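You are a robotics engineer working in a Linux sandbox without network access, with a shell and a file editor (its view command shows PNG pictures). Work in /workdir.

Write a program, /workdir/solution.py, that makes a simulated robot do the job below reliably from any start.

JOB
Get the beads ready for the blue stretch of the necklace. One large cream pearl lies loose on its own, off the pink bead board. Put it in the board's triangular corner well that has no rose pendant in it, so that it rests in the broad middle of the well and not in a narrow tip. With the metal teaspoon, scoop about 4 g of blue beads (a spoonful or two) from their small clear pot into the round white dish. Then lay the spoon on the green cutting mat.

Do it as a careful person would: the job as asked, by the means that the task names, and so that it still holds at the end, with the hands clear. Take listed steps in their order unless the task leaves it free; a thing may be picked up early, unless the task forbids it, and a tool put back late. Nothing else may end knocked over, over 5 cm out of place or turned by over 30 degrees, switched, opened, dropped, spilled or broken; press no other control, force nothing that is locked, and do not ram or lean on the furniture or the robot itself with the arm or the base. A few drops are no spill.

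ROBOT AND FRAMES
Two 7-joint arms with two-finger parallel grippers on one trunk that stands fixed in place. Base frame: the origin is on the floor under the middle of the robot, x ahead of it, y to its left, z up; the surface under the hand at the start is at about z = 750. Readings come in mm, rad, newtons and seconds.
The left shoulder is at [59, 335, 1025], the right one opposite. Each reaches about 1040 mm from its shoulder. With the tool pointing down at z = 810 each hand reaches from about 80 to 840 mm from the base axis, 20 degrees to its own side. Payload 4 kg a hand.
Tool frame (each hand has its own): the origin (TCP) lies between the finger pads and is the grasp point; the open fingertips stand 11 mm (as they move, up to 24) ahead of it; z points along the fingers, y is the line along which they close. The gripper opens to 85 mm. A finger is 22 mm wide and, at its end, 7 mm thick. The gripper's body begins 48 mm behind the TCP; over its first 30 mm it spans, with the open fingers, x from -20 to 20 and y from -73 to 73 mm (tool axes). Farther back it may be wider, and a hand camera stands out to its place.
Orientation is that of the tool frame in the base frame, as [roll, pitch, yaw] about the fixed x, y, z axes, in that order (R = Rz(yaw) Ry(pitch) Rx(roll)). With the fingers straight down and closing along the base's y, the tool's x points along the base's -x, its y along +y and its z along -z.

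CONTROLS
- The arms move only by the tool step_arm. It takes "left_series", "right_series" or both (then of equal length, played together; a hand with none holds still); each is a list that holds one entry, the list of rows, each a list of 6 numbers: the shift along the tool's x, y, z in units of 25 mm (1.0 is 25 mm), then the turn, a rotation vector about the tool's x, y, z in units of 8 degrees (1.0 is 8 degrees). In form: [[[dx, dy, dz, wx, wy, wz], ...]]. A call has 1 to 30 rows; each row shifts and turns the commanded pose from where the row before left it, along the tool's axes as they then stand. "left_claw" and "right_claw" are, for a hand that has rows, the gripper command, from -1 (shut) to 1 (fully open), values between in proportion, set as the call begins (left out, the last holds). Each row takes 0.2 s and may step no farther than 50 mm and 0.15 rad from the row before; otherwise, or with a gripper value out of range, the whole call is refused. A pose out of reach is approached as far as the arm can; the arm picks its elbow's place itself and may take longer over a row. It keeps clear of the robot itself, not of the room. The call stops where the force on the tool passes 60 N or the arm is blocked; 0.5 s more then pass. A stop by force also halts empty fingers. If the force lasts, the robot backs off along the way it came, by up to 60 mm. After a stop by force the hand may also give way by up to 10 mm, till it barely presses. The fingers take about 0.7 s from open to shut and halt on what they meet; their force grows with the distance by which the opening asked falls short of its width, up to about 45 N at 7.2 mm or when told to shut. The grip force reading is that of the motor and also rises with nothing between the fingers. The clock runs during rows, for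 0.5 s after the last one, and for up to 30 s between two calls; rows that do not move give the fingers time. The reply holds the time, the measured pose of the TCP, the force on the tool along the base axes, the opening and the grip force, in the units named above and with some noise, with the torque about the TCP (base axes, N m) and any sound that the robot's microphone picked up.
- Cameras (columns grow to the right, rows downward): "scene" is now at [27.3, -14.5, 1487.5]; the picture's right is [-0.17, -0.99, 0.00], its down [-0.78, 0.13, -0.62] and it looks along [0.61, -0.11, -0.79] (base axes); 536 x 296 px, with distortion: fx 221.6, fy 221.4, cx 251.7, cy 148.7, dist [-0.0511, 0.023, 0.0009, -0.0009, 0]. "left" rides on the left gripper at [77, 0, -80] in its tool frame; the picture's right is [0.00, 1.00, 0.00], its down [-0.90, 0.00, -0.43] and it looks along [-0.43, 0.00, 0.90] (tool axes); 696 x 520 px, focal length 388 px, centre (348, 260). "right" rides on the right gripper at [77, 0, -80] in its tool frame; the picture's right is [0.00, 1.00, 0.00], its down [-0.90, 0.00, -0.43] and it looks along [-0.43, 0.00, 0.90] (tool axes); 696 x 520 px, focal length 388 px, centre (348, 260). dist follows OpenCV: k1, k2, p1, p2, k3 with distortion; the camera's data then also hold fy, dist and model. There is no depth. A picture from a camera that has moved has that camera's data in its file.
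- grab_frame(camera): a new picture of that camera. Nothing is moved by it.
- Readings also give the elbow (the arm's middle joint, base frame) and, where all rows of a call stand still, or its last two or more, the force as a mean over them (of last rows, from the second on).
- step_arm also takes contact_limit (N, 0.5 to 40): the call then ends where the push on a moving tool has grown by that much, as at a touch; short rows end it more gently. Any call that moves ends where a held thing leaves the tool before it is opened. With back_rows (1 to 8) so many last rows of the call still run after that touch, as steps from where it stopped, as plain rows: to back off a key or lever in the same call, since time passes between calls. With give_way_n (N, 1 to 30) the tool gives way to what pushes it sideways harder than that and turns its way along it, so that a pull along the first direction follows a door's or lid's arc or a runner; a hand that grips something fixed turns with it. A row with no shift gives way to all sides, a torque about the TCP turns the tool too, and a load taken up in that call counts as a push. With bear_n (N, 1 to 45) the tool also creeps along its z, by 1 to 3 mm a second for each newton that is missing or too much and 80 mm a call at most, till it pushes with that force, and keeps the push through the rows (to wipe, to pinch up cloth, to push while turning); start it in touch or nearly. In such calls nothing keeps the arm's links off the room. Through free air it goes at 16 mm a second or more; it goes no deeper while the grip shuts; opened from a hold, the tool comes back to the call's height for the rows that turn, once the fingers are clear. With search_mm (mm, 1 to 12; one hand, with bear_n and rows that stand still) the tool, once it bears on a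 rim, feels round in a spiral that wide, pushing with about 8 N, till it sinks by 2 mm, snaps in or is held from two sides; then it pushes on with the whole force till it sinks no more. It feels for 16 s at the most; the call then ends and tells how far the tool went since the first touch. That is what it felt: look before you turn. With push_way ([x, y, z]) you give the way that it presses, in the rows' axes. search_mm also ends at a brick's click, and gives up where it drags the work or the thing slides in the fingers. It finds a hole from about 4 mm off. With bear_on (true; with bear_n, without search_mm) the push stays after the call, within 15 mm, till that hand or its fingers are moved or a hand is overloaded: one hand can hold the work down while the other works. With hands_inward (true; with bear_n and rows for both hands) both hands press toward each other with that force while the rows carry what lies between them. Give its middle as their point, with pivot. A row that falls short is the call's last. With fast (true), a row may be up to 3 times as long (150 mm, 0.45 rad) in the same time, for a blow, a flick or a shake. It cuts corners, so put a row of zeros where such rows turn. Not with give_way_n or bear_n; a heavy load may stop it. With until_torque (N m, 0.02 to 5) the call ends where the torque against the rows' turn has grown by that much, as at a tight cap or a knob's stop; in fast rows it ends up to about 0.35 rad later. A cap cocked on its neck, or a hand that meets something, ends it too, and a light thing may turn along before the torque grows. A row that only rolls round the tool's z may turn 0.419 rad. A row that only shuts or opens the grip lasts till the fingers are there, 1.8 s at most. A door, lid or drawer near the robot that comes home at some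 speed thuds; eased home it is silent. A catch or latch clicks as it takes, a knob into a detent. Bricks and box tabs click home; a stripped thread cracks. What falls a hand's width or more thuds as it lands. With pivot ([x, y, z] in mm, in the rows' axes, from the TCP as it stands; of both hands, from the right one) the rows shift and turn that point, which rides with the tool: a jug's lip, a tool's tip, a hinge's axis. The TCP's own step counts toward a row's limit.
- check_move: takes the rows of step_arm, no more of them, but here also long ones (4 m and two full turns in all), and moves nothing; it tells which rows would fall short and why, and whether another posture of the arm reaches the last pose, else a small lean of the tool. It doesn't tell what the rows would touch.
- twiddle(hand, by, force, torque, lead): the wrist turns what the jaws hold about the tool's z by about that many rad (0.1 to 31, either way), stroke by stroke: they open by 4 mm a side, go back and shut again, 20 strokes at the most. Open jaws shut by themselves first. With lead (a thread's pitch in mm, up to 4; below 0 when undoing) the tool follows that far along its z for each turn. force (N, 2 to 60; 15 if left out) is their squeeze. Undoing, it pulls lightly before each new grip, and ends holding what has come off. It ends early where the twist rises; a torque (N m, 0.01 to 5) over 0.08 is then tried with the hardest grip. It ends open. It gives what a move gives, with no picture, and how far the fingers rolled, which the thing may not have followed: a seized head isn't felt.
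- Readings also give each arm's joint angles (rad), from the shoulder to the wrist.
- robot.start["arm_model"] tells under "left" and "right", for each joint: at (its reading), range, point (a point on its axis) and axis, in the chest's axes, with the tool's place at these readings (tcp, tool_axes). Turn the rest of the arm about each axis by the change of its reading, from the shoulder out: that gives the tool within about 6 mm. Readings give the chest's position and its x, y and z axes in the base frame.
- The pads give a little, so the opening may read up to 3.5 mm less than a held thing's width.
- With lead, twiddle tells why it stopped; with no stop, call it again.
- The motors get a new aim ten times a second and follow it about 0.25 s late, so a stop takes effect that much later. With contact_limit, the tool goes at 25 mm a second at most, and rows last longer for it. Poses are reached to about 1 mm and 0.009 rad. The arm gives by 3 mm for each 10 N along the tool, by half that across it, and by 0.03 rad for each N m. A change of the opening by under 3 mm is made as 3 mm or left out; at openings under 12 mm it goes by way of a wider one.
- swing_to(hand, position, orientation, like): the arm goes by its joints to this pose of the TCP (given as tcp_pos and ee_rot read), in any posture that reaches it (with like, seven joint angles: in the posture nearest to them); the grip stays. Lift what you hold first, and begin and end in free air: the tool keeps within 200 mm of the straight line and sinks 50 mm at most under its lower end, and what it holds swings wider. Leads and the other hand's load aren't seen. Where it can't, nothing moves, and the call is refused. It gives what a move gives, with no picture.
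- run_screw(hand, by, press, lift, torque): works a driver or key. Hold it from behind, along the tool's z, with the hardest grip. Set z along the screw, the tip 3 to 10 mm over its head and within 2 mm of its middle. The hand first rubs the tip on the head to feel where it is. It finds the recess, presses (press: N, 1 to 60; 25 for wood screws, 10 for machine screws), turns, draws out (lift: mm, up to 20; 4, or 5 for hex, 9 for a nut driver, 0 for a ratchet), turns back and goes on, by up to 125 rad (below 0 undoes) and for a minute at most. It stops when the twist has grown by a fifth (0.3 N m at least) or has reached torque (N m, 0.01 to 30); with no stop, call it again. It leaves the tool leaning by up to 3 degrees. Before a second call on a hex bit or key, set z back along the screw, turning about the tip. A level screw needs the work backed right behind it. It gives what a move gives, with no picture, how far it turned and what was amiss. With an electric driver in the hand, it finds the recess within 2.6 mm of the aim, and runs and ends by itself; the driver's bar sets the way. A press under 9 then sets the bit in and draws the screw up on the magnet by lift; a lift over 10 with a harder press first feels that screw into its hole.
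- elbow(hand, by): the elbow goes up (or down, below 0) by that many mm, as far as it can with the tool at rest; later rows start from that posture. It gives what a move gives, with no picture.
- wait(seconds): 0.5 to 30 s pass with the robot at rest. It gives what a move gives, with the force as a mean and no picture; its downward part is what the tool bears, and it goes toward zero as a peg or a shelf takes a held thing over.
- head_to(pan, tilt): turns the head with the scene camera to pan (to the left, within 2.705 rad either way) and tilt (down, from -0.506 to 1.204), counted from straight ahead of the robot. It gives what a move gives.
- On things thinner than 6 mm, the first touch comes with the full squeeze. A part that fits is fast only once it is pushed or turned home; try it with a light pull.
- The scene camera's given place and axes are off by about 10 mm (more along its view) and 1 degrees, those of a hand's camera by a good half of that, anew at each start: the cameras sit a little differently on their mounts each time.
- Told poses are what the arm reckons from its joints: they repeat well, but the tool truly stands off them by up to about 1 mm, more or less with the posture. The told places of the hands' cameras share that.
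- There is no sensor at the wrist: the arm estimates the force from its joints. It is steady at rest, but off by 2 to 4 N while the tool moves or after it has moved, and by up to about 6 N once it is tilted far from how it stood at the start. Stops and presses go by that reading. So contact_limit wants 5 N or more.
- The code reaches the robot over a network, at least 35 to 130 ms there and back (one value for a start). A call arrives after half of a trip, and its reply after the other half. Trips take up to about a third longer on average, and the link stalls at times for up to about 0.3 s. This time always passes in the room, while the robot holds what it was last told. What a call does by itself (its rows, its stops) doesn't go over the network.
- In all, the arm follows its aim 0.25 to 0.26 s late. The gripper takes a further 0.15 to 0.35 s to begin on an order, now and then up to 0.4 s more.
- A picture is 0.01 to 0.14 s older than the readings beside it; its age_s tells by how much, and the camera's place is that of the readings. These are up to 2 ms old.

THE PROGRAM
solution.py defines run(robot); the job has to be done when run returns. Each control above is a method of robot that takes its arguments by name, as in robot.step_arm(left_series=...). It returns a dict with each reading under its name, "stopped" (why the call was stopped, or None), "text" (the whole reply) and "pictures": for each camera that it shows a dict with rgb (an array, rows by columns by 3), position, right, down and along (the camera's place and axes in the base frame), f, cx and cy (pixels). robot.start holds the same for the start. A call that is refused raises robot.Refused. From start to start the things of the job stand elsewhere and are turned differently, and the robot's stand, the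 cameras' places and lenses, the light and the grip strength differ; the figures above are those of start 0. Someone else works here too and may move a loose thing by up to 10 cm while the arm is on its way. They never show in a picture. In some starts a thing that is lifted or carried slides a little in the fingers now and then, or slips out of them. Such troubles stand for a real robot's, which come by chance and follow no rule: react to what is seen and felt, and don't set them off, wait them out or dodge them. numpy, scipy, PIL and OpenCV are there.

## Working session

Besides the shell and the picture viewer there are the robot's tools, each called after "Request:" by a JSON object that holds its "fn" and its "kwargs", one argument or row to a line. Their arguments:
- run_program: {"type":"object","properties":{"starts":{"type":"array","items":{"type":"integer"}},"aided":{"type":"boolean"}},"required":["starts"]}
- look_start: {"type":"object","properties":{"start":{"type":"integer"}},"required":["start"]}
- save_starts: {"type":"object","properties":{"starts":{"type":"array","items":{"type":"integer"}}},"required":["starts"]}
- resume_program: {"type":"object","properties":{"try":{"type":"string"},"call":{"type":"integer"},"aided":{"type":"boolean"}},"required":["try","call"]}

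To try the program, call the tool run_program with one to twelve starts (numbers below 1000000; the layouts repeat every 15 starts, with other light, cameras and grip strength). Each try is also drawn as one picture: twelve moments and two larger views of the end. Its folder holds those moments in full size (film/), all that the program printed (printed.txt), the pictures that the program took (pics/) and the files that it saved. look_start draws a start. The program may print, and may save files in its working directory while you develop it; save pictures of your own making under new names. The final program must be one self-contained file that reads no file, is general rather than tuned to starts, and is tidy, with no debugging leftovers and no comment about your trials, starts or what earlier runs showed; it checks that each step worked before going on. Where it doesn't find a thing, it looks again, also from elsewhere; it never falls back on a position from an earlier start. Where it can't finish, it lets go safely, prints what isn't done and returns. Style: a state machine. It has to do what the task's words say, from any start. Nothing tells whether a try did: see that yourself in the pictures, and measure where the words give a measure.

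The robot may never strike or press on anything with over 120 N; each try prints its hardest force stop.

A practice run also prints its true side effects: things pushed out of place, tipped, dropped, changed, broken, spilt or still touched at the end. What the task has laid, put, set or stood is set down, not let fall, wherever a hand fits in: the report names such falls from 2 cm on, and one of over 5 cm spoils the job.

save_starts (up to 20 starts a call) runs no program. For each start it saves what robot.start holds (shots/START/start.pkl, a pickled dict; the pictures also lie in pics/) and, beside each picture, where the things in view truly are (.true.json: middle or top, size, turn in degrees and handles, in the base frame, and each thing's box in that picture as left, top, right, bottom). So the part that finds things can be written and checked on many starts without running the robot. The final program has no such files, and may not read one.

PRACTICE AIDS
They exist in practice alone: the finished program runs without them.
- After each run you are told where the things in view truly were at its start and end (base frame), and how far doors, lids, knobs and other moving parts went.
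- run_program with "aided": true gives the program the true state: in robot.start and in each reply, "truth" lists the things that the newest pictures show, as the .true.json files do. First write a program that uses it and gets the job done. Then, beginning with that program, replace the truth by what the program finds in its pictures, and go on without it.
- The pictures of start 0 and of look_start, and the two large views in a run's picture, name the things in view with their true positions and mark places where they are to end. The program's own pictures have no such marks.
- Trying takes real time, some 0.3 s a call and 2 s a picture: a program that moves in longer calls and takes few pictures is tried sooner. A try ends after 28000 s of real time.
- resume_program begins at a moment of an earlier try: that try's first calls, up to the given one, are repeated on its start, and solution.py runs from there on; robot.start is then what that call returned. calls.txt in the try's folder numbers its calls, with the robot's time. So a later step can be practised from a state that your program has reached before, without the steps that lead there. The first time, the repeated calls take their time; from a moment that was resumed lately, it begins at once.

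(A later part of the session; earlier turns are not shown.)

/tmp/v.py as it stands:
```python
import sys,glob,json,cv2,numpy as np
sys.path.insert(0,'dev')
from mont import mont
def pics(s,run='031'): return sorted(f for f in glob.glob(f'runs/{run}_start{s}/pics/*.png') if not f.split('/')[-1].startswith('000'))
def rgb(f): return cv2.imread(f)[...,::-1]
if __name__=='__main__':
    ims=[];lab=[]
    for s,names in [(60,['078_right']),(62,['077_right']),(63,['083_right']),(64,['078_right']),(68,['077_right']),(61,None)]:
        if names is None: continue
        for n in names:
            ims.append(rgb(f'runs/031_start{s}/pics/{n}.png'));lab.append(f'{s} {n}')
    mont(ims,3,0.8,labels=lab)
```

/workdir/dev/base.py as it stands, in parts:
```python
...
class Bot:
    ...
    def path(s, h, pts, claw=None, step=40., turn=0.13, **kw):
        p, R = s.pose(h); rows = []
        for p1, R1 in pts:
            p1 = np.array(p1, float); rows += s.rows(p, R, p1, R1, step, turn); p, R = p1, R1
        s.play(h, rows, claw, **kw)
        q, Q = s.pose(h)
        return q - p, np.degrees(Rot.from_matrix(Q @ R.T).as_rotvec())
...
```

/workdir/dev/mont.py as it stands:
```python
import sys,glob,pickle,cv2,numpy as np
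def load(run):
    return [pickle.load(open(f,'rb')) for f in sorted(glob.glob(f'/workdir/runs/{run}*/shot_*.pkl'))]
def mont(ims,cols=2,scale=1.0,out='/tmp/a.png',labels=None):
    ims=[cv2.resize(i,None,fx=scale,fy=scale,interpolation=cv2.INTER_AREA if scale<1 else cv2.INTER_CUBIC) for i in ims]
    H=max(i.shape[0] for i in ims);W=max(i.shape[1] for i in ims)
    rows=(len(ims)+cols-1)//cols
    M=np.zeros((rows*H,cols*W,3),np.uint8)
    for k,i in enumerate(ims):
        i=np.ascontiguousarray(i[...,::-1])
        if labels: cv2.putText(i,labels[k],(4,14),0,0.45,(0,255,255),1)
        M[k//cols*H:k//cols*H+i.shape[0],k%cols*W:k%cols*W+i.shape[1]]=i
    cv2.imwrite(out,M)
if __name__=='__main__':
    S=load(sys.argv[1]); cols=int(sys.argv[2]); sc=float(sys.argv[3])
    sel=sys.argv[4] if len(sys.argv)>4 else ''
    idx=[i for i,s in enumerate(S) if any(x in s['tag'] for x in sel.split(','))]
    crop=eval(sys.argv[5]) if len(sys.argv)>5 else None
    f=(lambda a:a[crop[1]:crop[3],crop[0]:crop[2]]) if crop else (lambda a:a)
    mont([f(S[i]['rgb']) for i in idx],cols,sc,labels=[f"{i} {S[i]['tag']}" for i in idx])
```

View /tmp/a.png

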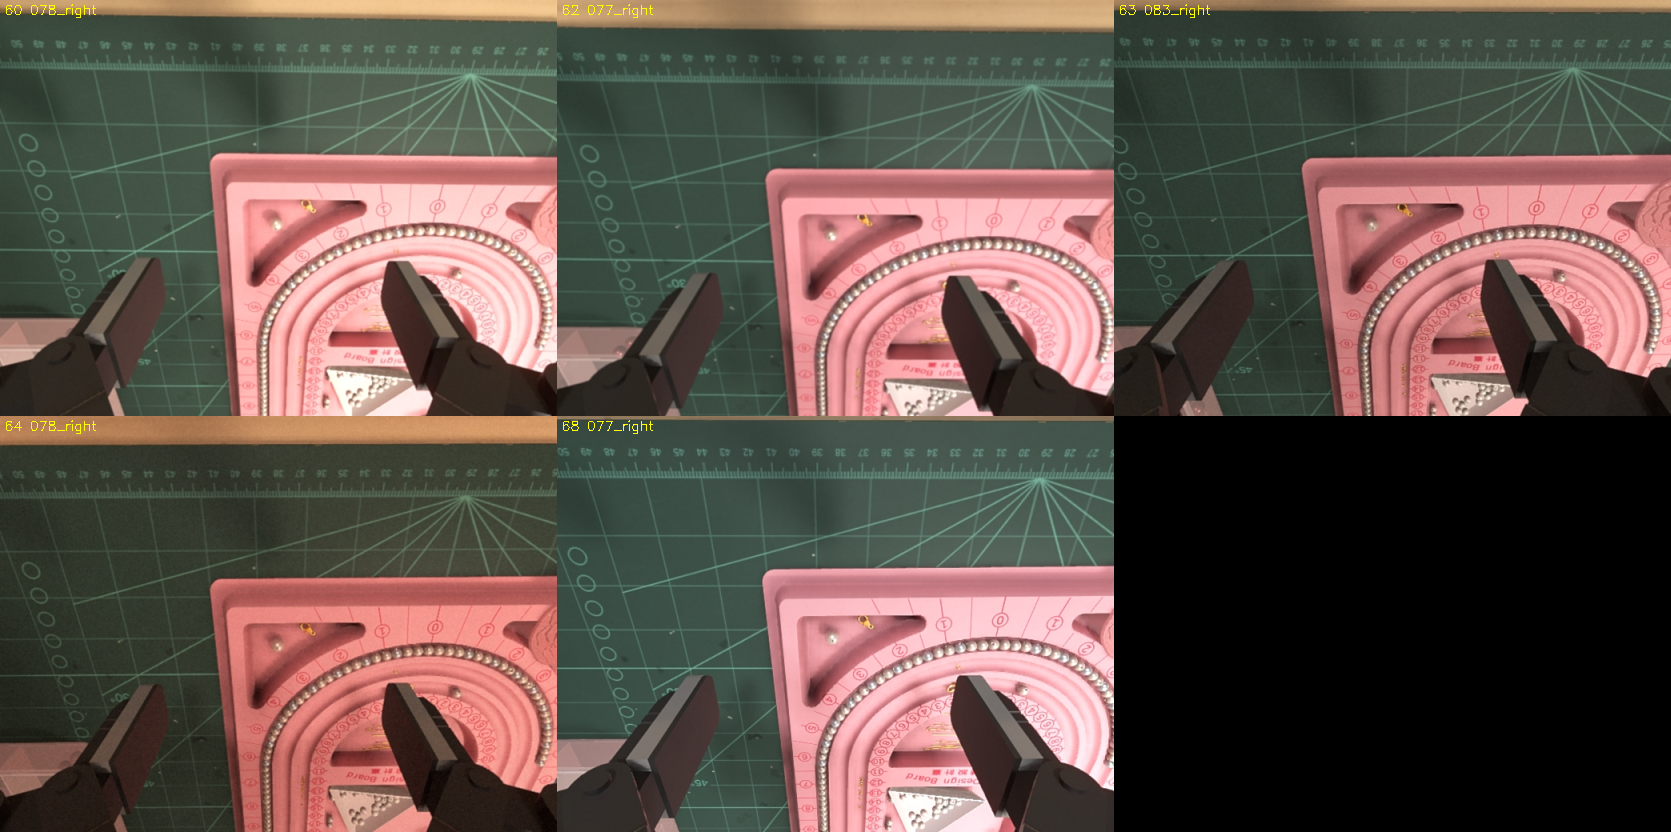

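```bash
cd /workdir; cat > /tmp/v2.py <<'E'
import sys
sys.path.insert(0,'/tmp')
from v import *
ims=[];lab=[]
for s in range(60,72):
    P=pics(s)
    for f in P[-4:]:
        ims.append(rgb(f));lab.append(f"{s} {f.split('/')[-1]}")
mont(ims,8,0.3,labels=lab)
E
python3 /tmp/v2.py
```

```text
(no output)
```

View /tmp/a.png

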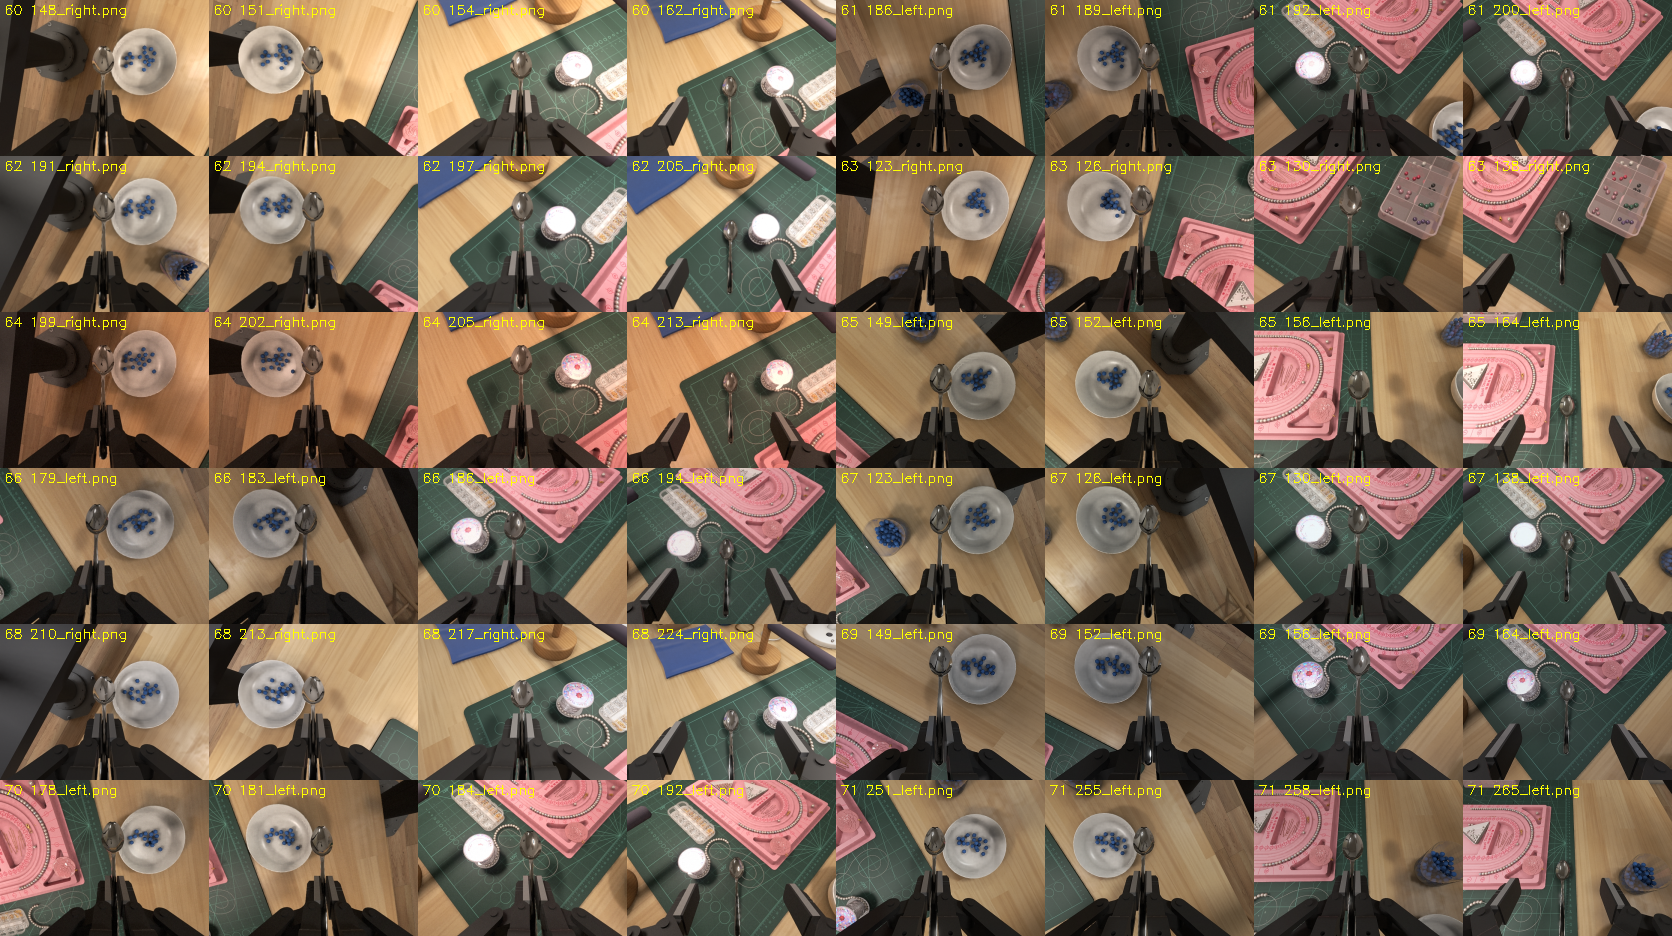

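```bash
cd /workdir; cat > /tmp/v3.py <<'E'
import sys
sys.path.insert(0,'/tmp')
from v import *
ims=[];lab=[]
for s in range(60,72):
    P=pics(s)
    f=P[-4]
    a=rgb(f)
    ims.append(a[110:260,380:560]);lab.append(f"{s}")
mont(ims,4,2.4,labels=lab)
E
python3 /tmp/v3.py
```

```text
(no output)
```

View /tmp/a.png

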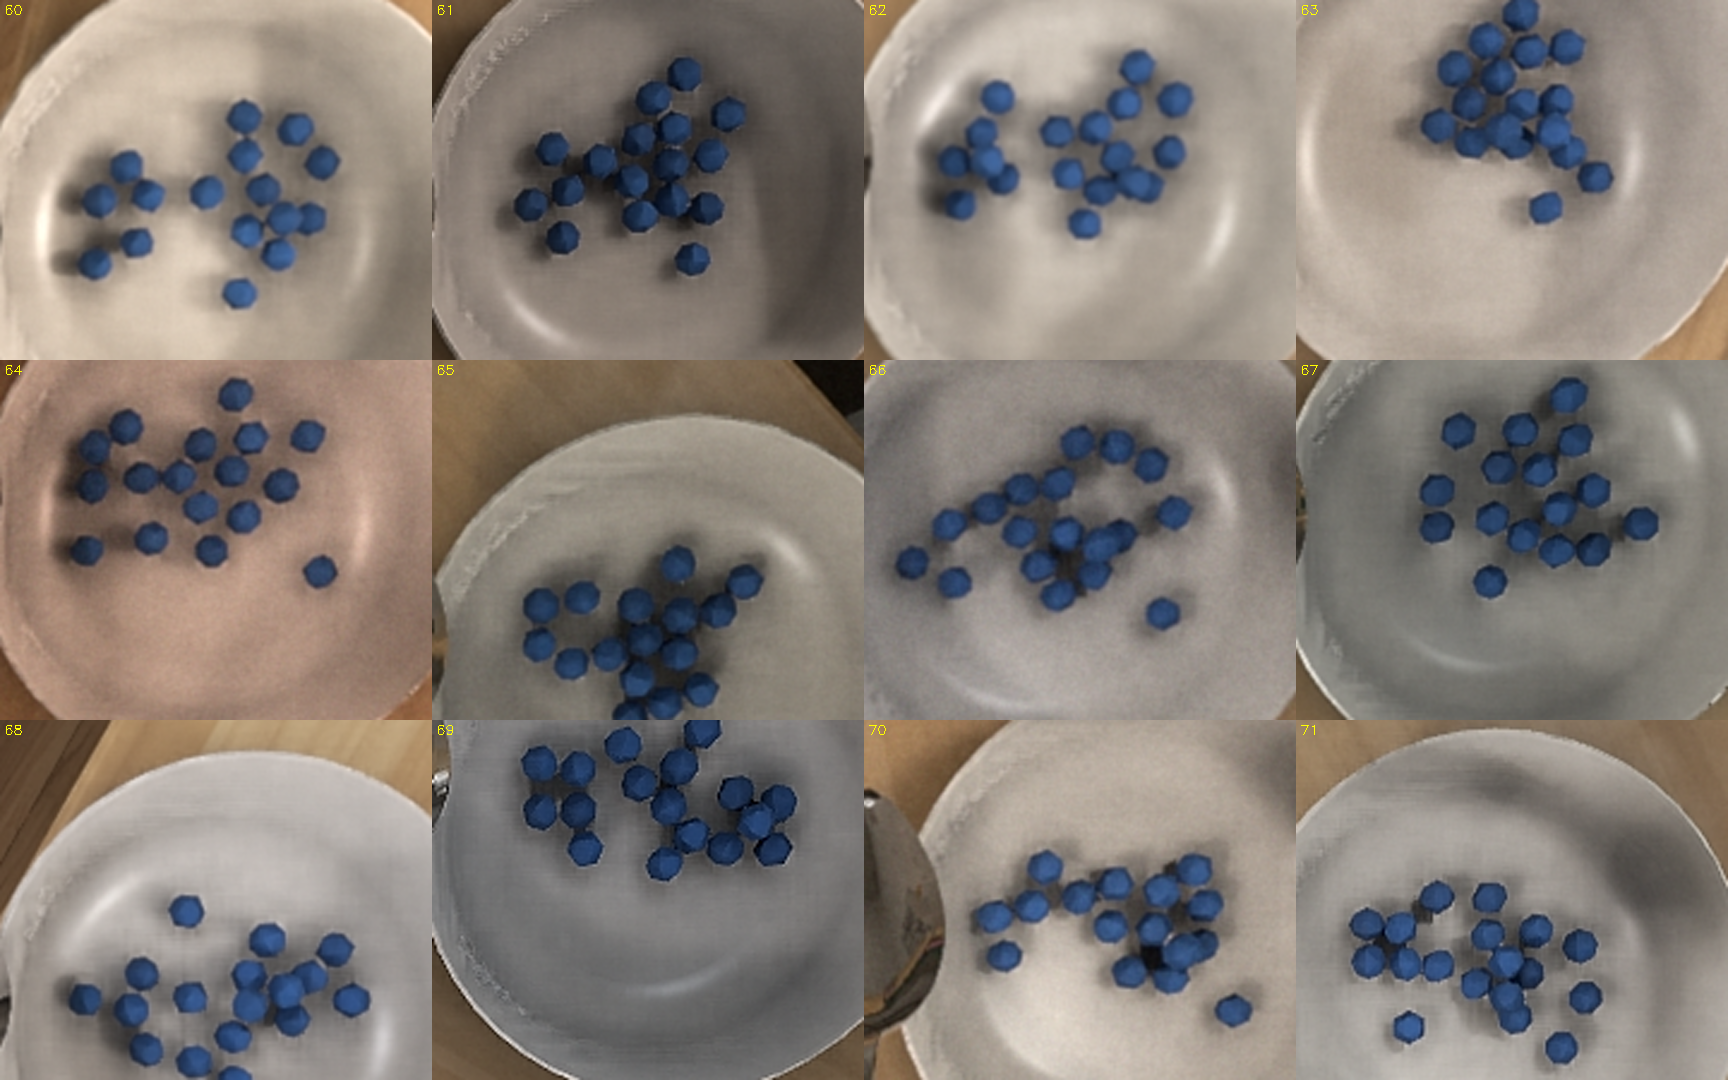

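```bash
cd /workdir; cmp solution.py runs/031_start60/solution.py && echo same; sed -n 1,420p solution.py
```

```text
same
"""Put the loose pearl into the bead board's empty corner well, spoon about 4 g of blue
beads into the dish and lay the spoon on the cutting mat.

Lengths are in mm and angles in degrees, in the robot's base frame, unless noted.
A pose is a pair (position, rotation matrix).
"""
import functools
import itertools

import cv2
import numpy as np
from scipy import ndimage, optimize
from scipy.spatial.transform import Rotation

TABLE = 750.0
MAT_TOP = TABLE + 3.0
UP = np.array([0.0, 0.0, 1.0])
CAMERA_MOUNT = np.array([77.0, 0.0, -80.0])
CAMERA_AXES = np.array([[0.0, -0.903, -0.4296], [1.0, 0.0, 0.0], [0.0, -0.4296, 0.903]])
FINGER_TIP = 24.0
FINGER_HALF_WIDTH = 11.0
FULLY_OPEN = 85.0
AMPLE_ROOM = 0.35
FARTHEST_REACH = 930.0
WOOD_TINTS = (0.22, -0.30)


class Setback(Exception):
    """A step did not work out; the state machine decides how to go on."""


# ---------------------------------------------------------------- geometry

def turned(axis, degrees):
    return Rotation.from_euler(axis, degrees, degrees=True).as_matrix()


def heading(yaw):
    return np.array([np.cos(np.radians(yaw)), np.sin(np.radians(yaw)), 0.0])


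def bearing(vector):
    return float(np.degrees(np.arctan2(vector[1], vector[0])))


def wrapped(degrees):
    return (degrees + 180.0) % 360.0 - 180.0


def at_height(point, z):
    return np.array([point[0], point[1], z], float)


def gap(a, b):
    """Distance between two points, seen from above."""
    return float(np.hypot(a[0] - b[0], a[1] - b[1]))


def tool_frame(yaw, pitch=90.0):
    """Fingers point toward yaw, pitch below the horizontal, with the camera on that side."""
    return turned("z", yaw) @ turned("y", pitch - 90.0) @ np.diag([1.0, -1.0, -1.0])


def raised(pose, by):
    return pose[0] + by * UP, pose[1]


def angle_between(first, last):
    """The turn from one pose to another, in rad."""
    return float(np.arccos(np.clip((np.sum(first[1] * last[1]) - 1.0) / 2.0, -1.0, 1.0)))


def aimed(target, distance, yaw, pitch=90.0):
    """The pose from which the hand's camera looks straight at a target."""
    frame = tool_frame(yaw, pitch)
    return np.array(target, float) - frame @ (CAMERA_MOUNT + distance * CAMERA_AXES[:, 2]), frame


def between(first, last, count):
    """Evenly spaced poses on the straight way from one pose to another, without the first."""
    turn = Rotation.from_matrix(first[1].T @ last[1]).as_rotvec()
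    return [(first[0] + (last[0] - first[0]) * k / count,
             first[1] @ Rotation.from_rotvec(turn * k / count).as_matrix())
            for k in range(1, count + 1)]


def subdivided(start, poses, step, turn):
    """The way from start through poses, in steps of at most step mm and turn rad."""
    way = []
    for pose in poses:
        count = max(np.linalg.norm(pose[0] - start[0]) / step, angle_between(start, pose) / turn)
        if count > 0.02:
            way += between(start, pose, int(np.ceil(count)))
            start = pose
    return way or [start]


def rows_along(start, poses):
    """step_arm rows that lead from start through poses, one row each."""
    rows = []
    for pose in poses:
        shift = start[1].T @ (pose[0] - start[0]) / 25.0
        turn = Rotation.from_matrix(start[1].T @ pose[1]).as_rotvec(degrees=True) / 8.0
        rows.append([float(value) for value in (*shift, *turn)])
        start = pose
    return rows


# ---------------------------------------------------------------- cameras

class View:
    """A hand camera's picture with its place in the room.

    The picture also holds the fingers' opening and the gains that even out its colour cast.
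    mount corrects the told place: a shift (mm) and a turn (rad), both in the camera's axes.
    """

    def __init__(self, picture, mount=np.zeros(6)):
        self.picture = picture
        self.rgb = (picture["rgb"] * picture["gains"]).astype(np.float32)
        self.f = float(picture["f"])
        self.middle = np.array([picture["cx"], picture["cy"]], float) - 0.5
        told = np.column_stack([picture["right"], picture["down"], picture["along"]])
        self.origin = np.array(picture["position"], float) + told @ mount[:3]
        self.axes = told @ Rotation.from_rotvec(mount[3:]).as_matrix()
        self.tool = told @ CAMERA_AXES.T
        self.tcp = np.array(picture["position"], float) - self.tool @ CAMERA_MOUNT

    def project(self, points):
        local = (np.asarray(points, float) - self.origin) @ self.axes
        return self.middle + self.f * local[..., :2] / np.maximum(local[..., 2:], 1e-6)

    def rays(self, pixels):
        flat = (np.asarray(pixels, float) - self.middle) / self.f
        return np.concatenate([flat, np.ones_like(flat[..., :1])], axis=-1) @ self.axes.T

    def on_plane(self, pixels, z):
        rays = self.rays(pixels)
        return self.origin + rays * ((z - self.origin[2]) / rays[..., 2])[..., None]

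    def clear(self):
        """Where the hand's own fingers do not hide the room."""
        half = self.picture["opening"] / 2.0
        tip = np.sqrt(57.5 ** 2 - (half - 5.5) ** 2) - 33.0
        finger = [(12, half - 1.5, tip + 1), (12, half + 9, tip + 1), (12, half - 1.5, tip - 42),
                  (14, half + 20, tip - 16), (14, half + 24, tip - 42)]
        link = [(20, half + 1, tip - 36), (20, half + 20, tip - 36), (20, half + 42, tip - 44),
                (20, 80, tip - 75), (20, half / 2, tip - 75)]
        hidden = np.zeros(self.rgb.shape[:2], np.uint8)
        for part, side in itertools.product((finger, link), (1, -1)):
            corners = np.array([(x * face, y * side, z) for x, y, z in part for face in (1, -1)])
            pixels = np.clip(self.project(self.tcp + corners @ self.tool.T), -3000, 3000)
            cv2.fillConvexPoly(hidden, cv2.convexHull(pixels.astype(np.int32)), 1)
        return hidden == 0

    def sample(self, image, points):
        """The values of an image of this view's size where the points appear."""
        pixels = self.project(points).astype(np.float32)
        grid = pixels.reshape(-1, pixels.shape[-2], 2)
        values = cv2.remap(image, grid[..., 0], grid[..., 1], cv2.INTER_LINEAR)
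        return values.reshape(pixels.shape[:-1] + image.shape[2:])

    def shows(self, points):
        return self.sample(self.clear.astype(np.float32), points) > 0.99

    def tints(self):
        """Log brightness, red over green and blue over green; the last two ignore shadows."""
        logs = np.log(blurred(self.rgb, 0.9) + 6.0)
        return logs.mean(axis=2), logs[..., 0] - logs[..., 1], logs[..., 2] - logs[..., 1]

    def colour(self):
        """How far each pixel is from the white and grey of the room's light."""
        return np.hypot(self.tints[1] - 0.07, self.tints[2] + 0.06)

    def green(self):
        _, red, blue = (blurred(tint, 1.2) for tint in self.tints)
        return opened((red < -0.03) & (blue < 0.10), 2) & self.clear

    def pink(self):
        _, red, blue = (blurred(tint, 1.2) for tint in self.tints)
        return opened((red + 1.3 * blue > 0.13) & (red > 0.12) & (red > blue + 0.08), 1) & self.clear

    def blue(self):
        return np.clip((self.tints[2] - self.tints[1]) / 0.5, 0.0, 1.0) * self.clear


class Chart:
    """A square grid on a level plane; its rows run along x and its columns along y."""

    def __init__(self, centre, reach, cell, z):
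        self.cell, self.z = cell, z
        self.corner = np.array(centre[:2], float) - reach
        steps = np.arange(int(2 * reach / cell) + 1)
        self.points = self.place(np.stack(np.meshgrid(steps, steps, indexing="ij"), axis=-1))

    def place(self, cells):
        flat = self.corner + np.asarray(cells, float) * self.cell
        return np.concatenate([flat, np.full_like(flat[..., :1], self.z)], axis=-1)

    def cells(self, points):
        return (np.asarray(points, float)[..., :2] - self.corner) / self.cell


def blurred(image, sigma):
    return cv2.GaussianBlur(image.astype(np.float32), (0, 0), sigma)


def disc(radius):
    size = 2 * int(round(radius)) + 1
    return cv2.getStructuringElement(cv2.MORPH_ELLIPSE, (size, size))


def opened(mask, radius):
    return cv2.morphologyEx(mask.astype(np.uint8), cv2.MORPH_OPEN, disc(radius)) > 0


def closed(mask, radius):
    return cv2.morphologyEx(mask.astype(np.uint8), cv2.MORPH_CLOSE, disc(radius)) > 0


def grown(mask, radius):
    return cv2.dilate(mask.astype(np.uint8), disc(radius)) > 0


def fit_outline(view, evidence, outline, guess, spread, searches):
    """Adjust the parameters of an outline so that evidence drops across it.

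    outline(parameters) gives short segments that run anticlockwise round the thing, spread
    says how far each parameter may be off, and searches how far to look in each round (mm).
    Returns the parameters and the share of the outline that lies on an edge.
    """
    guess, spread = np.array(guess, float), np.array(spread, float)
    parameters, share = guess, 0.0
    evidence, clear = evidence.astype(np.float32), view.clear.astype(np.float32)
    for search in searches:
        segments = outline(parameters)
        ends = view.project(segments)
        along = ends[:, 1] - ends[:, 0]
        outward = along[:, ::-1] * [-1.0, 1.0] / np.linalg.norm(along, axis=1, keepdims=True)
        scale = view.f / np.linalg.norm(segments.mean(axis=(0, 1)) - view.origin)
        offsets = np.arange(-search * scale - 2.5, search * scale + 2.6, 0.25)
        probes = (ends.mean(axis=1)[:, None] + offsets[:, None] * outward[:, None]).astype(np.float32)
        profiles = cv2.remap(evidence, probes[..., 0], probes[..., 1], cv2.INTER_LINEAR)
        seen = cv2.remap(clear, probes[..., 0], probes[..., 1], cv2.INTER_LINEAR).min(axis=1) > 0.99
        if seen.sum() < 12:
            return parameters, 0.0
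        drops = -ndimage.gaussian_filter1d(profiles, 4.0, axis=1, order=1, mode="nearest")
        best = (drops * (1.0 - 0.3 * (offsets / offsets[-1]) ** 2)).argmax(axis=1)
        strength = np.maximum(drops[np.arange(len(best)), best], 0.0) * seen
        weight = np.minimum(1.0, strength / (np.median(strength[seen]) + 1e-9))
        edge = probes[np.arange(len(best)), best]
        tolerance = max(0.7, 0.2 * search * scale)

        def misses(trial):
            return np.sum((view.project(outline(trial)).mean(axis=1) - edge) * outward, axis=1)

        parameters = optimize.least_squares(
            lambda trial: np.r_[weight * misses(trial) / tolerance, (trial - guess) / spread],
            parameters, loss="soft_l1", x_scale=spread).x
        share = float(np.mean((np.abs(misses(parameters)) < max(1.5, 0.8 * scale)) & (weight > 0.3)))
    return parameters, share


def segments_of(points):
    return np.stack([points[:-1], points[1:]], axis=1)


def circle(centre, radius, z, count=72):
    angles = np.linspace(0.0, 2.0 * np.pi, count + 1)
    return at_height(centre, z) + radius * np.column_stack([np.cos(angles), np.sin(angles), 0.0 * angles])


def balanced(view):
    """The gains that give the table, which fills most of a view, the tints of wood."""
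    bright, red, blue = (tint[view.clear] for tint in view.tints)
    lit = bright > np.median(bright)
    cast = np.array([np.median(red[lit]) - WOOD_TINTS[0], 0.0, np.median(blue[lit]) - WOOD_TINTS[1]])
    return view.picture["gains"] * np.exp(-cast)


def calibrate(pictures, centre):
    """The mount correction with which the mat's print lies at one place in all pictures.

    Returns it with the number of marks that agree.
    """
    chart = Chart(centre, 170.0, 0.5, MAT_TOP)
    sift = cv2.SIFT_create(1500, contrastThreshold=0.015)
    marks = []
    for picture in pictures:
        view = View(picture)
        grey = blurred(view.rgb.mean(axis=2), 0.5)
        relief = view.sample(grey / (blurred(grey, 8.0) + 2.0), chart.points)
        on_mat = ~grown(~closed(view.green, 3), 5)
        inside = view.sample(on_mat.astype(np.uint8), chart.points)
        image = np.clip(100 + 250 * (relief - 1.0), 0, 255).astype(np.uint8)
        found = {key.pt: key.size for key in sift.detect(image, inside)}
        keys, codes = sift.compute(image, [cv2.KeyPoint(*at, max(size, 5.0), 0) for at, size in found.items()])
        if len(keys) < 10:
            continue
        places = chart.place([key.pt[::-1] for key in keys])
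        marks.append((picture, places, view.project(places), codes))
    pairs = []
    for (one, places_a, pixels_a, codes_a), (other, places_b, pixels_b, codes_b) in itertools.combinations(marks, 2):
        squares = (codes_a ** 2).sum(1)[:, None] + (codes_b ** 2).sum(1) - 2 * codes_a @ codes_b.T
        unlike = np.sqrt(np.maximum(0, squares))
        unlike[np.linalg.norm(places_a[:, None] - places_b, axis=2) > 45.0] = 1e4
        best = unlike.argmin(axis=1)
        two = np.partition(unlike, 1, axis=1)
        sure = (two[:, 0] < 0.8 * two[:, 1]) & (unlike.argmin(axis=0)[best] == np.arange(len(best)))
        pairs.append((one, pixels_a[sure], other, pixels_b[best[sure]]))
    if not pairs:
        return np.zeros(6), 0

    def misfit(mount):
        return np.concatenate([View(one, mount).on_plane(a, MAT_TOP) - View(other, mount).on_plane(b, MAT_TOP)
                               for one, a, other, b in pairs])[:, :2]

    spread = np.array([8.0, 8.0, 10.0, 0.015, 0.015, 0.015])
    mount = np.zeros(6)
    for scale in (6.0, 2.0, 0.7, 0.4):
        mount = optimize.least_squares(lambda m: np.r_[misfit(m).ravel() / scale, m / spread], mount,
                                       loss="cauchy", x_scale=spread).x
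    return mount, int(np.sum(np.linalg.norm(misfit(mount), axis=1) < 1.0))


# ---------------------------------------------------------------- arms

class Reach:
    """The arm's kinematics, for judging many ways at once before one is taken."""

    SEEDS = np.array([[0.0, 0.7, swivel, 1.5, *wrist, roll]
                      for swivel in (-0.4, -1.1)
                      for wrist in ((0.4, 1.2), (0.4, -0.6), (2.0, 1.0), (-1.5, 1.0))
                      for roll in (-1.8, 0.0, 1.8)])

    def __init__(self, start, side):
        model = start["arm_model"][side]
        chest, frame = np.array(start["chest position"]), np.array(start["chest axes"]).T
        self.at = np.array(model["at"])
        self.low, self.high = np.array(model["range"]).T
        self.points = np.array(model["point"]) @ frame.T + chest
        self.axes = np.array(model["axis"]) @ frame.T
        self.axes /= np.linalg.norm(self.axes, axis=1, keepdims=True)
        self.tcp = frame @ model["tcp"] + chest
        self.tool = frame @ np.array(model["tool_axes"]).T
        self.shoulder = self.points[1]

    def forward(self, joints):
        """TCP, tool frame, joint points and joint axes for a batch of postures."""
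        frame = np.tile(np.eye(3), (len(joints), 1, 1))
        shift = np.zeros((len(joints), 3))
        points, axes = [], []
        for point, axis, angle in zip(self.points, self.axes, (joints - self.at).T):
            points.append(frame @ point + shift)
            axes.append(frame @ axis)
            frame = frame @ Rotation.from_rotvec(angle[:, None] * axis).as_matrix()
            shift = points[-1] - frame @ point
        return frame @ self.tcp + shift, frame @ self.tool, np.stack(points, 1), np.stack(axes, 1)

    def solve(self, joints, places, frames, rounds):
        """Postures near the given ones that reach the poses, and the room that each leaves."""
        for _ in range(rounds):
            tcp, tool, points, axes = self.forward(joints)
            turn = Rotation.from_matrix(frames @ tool.transpose(0, 2, 1)).as_rotvec()
            error = np.concatenate([(places - tcp) / 300.0, turn], axis=1)
            lever = np.concatenate([np.cross(axes, tcp[:, None] - points) / 300.0, axes], axis=2)
            normal = lever.transpose(0, 2, 1) @ lever + 1e-3 * np.eye(6)
            step = (lever @ np.linalg.solve(normal, error[..., None]))[..., 0]
            step *= 0.4 / np.maximum(0.4, np.abs(step).max(axis=1, keepdims=True))
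            joints = np.clip(joints + step, self.low, self.high)
        room = np.minimum(joints - self.low, self.high - joints) * [1.0, 1.0, 1.0, 0.6, 0.6, 1.3, 0.6]
        elbow_room = (points[:, 3, 2] - TABLE - 220.0) / 400.0
        wrist = points[:, 5, :2] - self.shoulder[:2] * [1.0, -1.0]
        wrist_room = np.minimum(np.linalg.norm(wrist, axis=1) - 125.0, wrist[:, 0]) / 250.0
        missed = np.maximum(0.0, np.linalg.norm(error, axis=1) - 0.02)
        return joints, np.min([room.min(axis=1), elbow_room, wrist_room], axis=0) - 10.0 * missed

    def follow(self, joints, ways, lead=0):
        """The least room to the arm's limits along each way (equally many poses each).

        Over the first lead poses the arm may still be leaving a limit at which it stands.
        """
        places = np.array([[pose[0] for pose in way] for way in ways]).swapaxes(0, 1)
        frames = np.array([[pose[1] for pose in way] for way in ways]).swapaxes(0, 1)
        joints = np.broadcast_to(joints, (len(ways), 7))
        place, frame = self.forward(joints)[:2]
        least = np.full(len(ways), np.inf)
        grace = np.maximum(0.0, 0.1 - self.solve(joints, place, frame, 1)[1])
        for k, (goal, goal_frame) in enumerate(zip(places, frames)):
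            turn = Rotation.from_matrix(frame.transpose(0, 2, 1) @ goal_frame).as_rotvec()
            count = 1 + int(max(np.linalg.norm(turn, axis=1).max() / 0.25,
                                np.linalg.norm(goal - place, axis=1).max() / 70.0))
            for part in np.arange(1, count + 1) / count:
                joints, room = self.solve(joints, place + part * (goal - place),
                                          frame @ Rotation.from_rotvec(part * turn).as_matrix(), 3)
                least = np.minimum(least, room + grace * (k < lead))
            place, frame = goal, goal_frame
        return least

    def enter(self, ways):
        """For each way, the room that its best first posture leaves, and that posture."""
        firsts = {}
        for way in ways:
            firsts.setdefault(way[0][0].tobytes() + way[0][1].tobytes(), way[0])
        count = len(self.SEEDS)
        joints, room = self.solve(np.tile(self.SEEDS, (len(firsts), 1)),
                                  np.repeat([pose[0] for pose in firsts.values()], count, axis=0),
                                  np.repeat([pose[1] for pose in firsts.values()], count, axis=0), 30)
        choices = {}
        for key, postures, rooms in zip(firsts, joints.reshape(-1, count, 7), room.reshape(-1, count)):
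            choices[key] = []
            for k in np.argsort(-rooms):
                if rooms[k] > 0 and all(np.abs(postures[k] - other).max() > 0.45 for other in choices[key]):
                    choices[key].append(postures[k])
```

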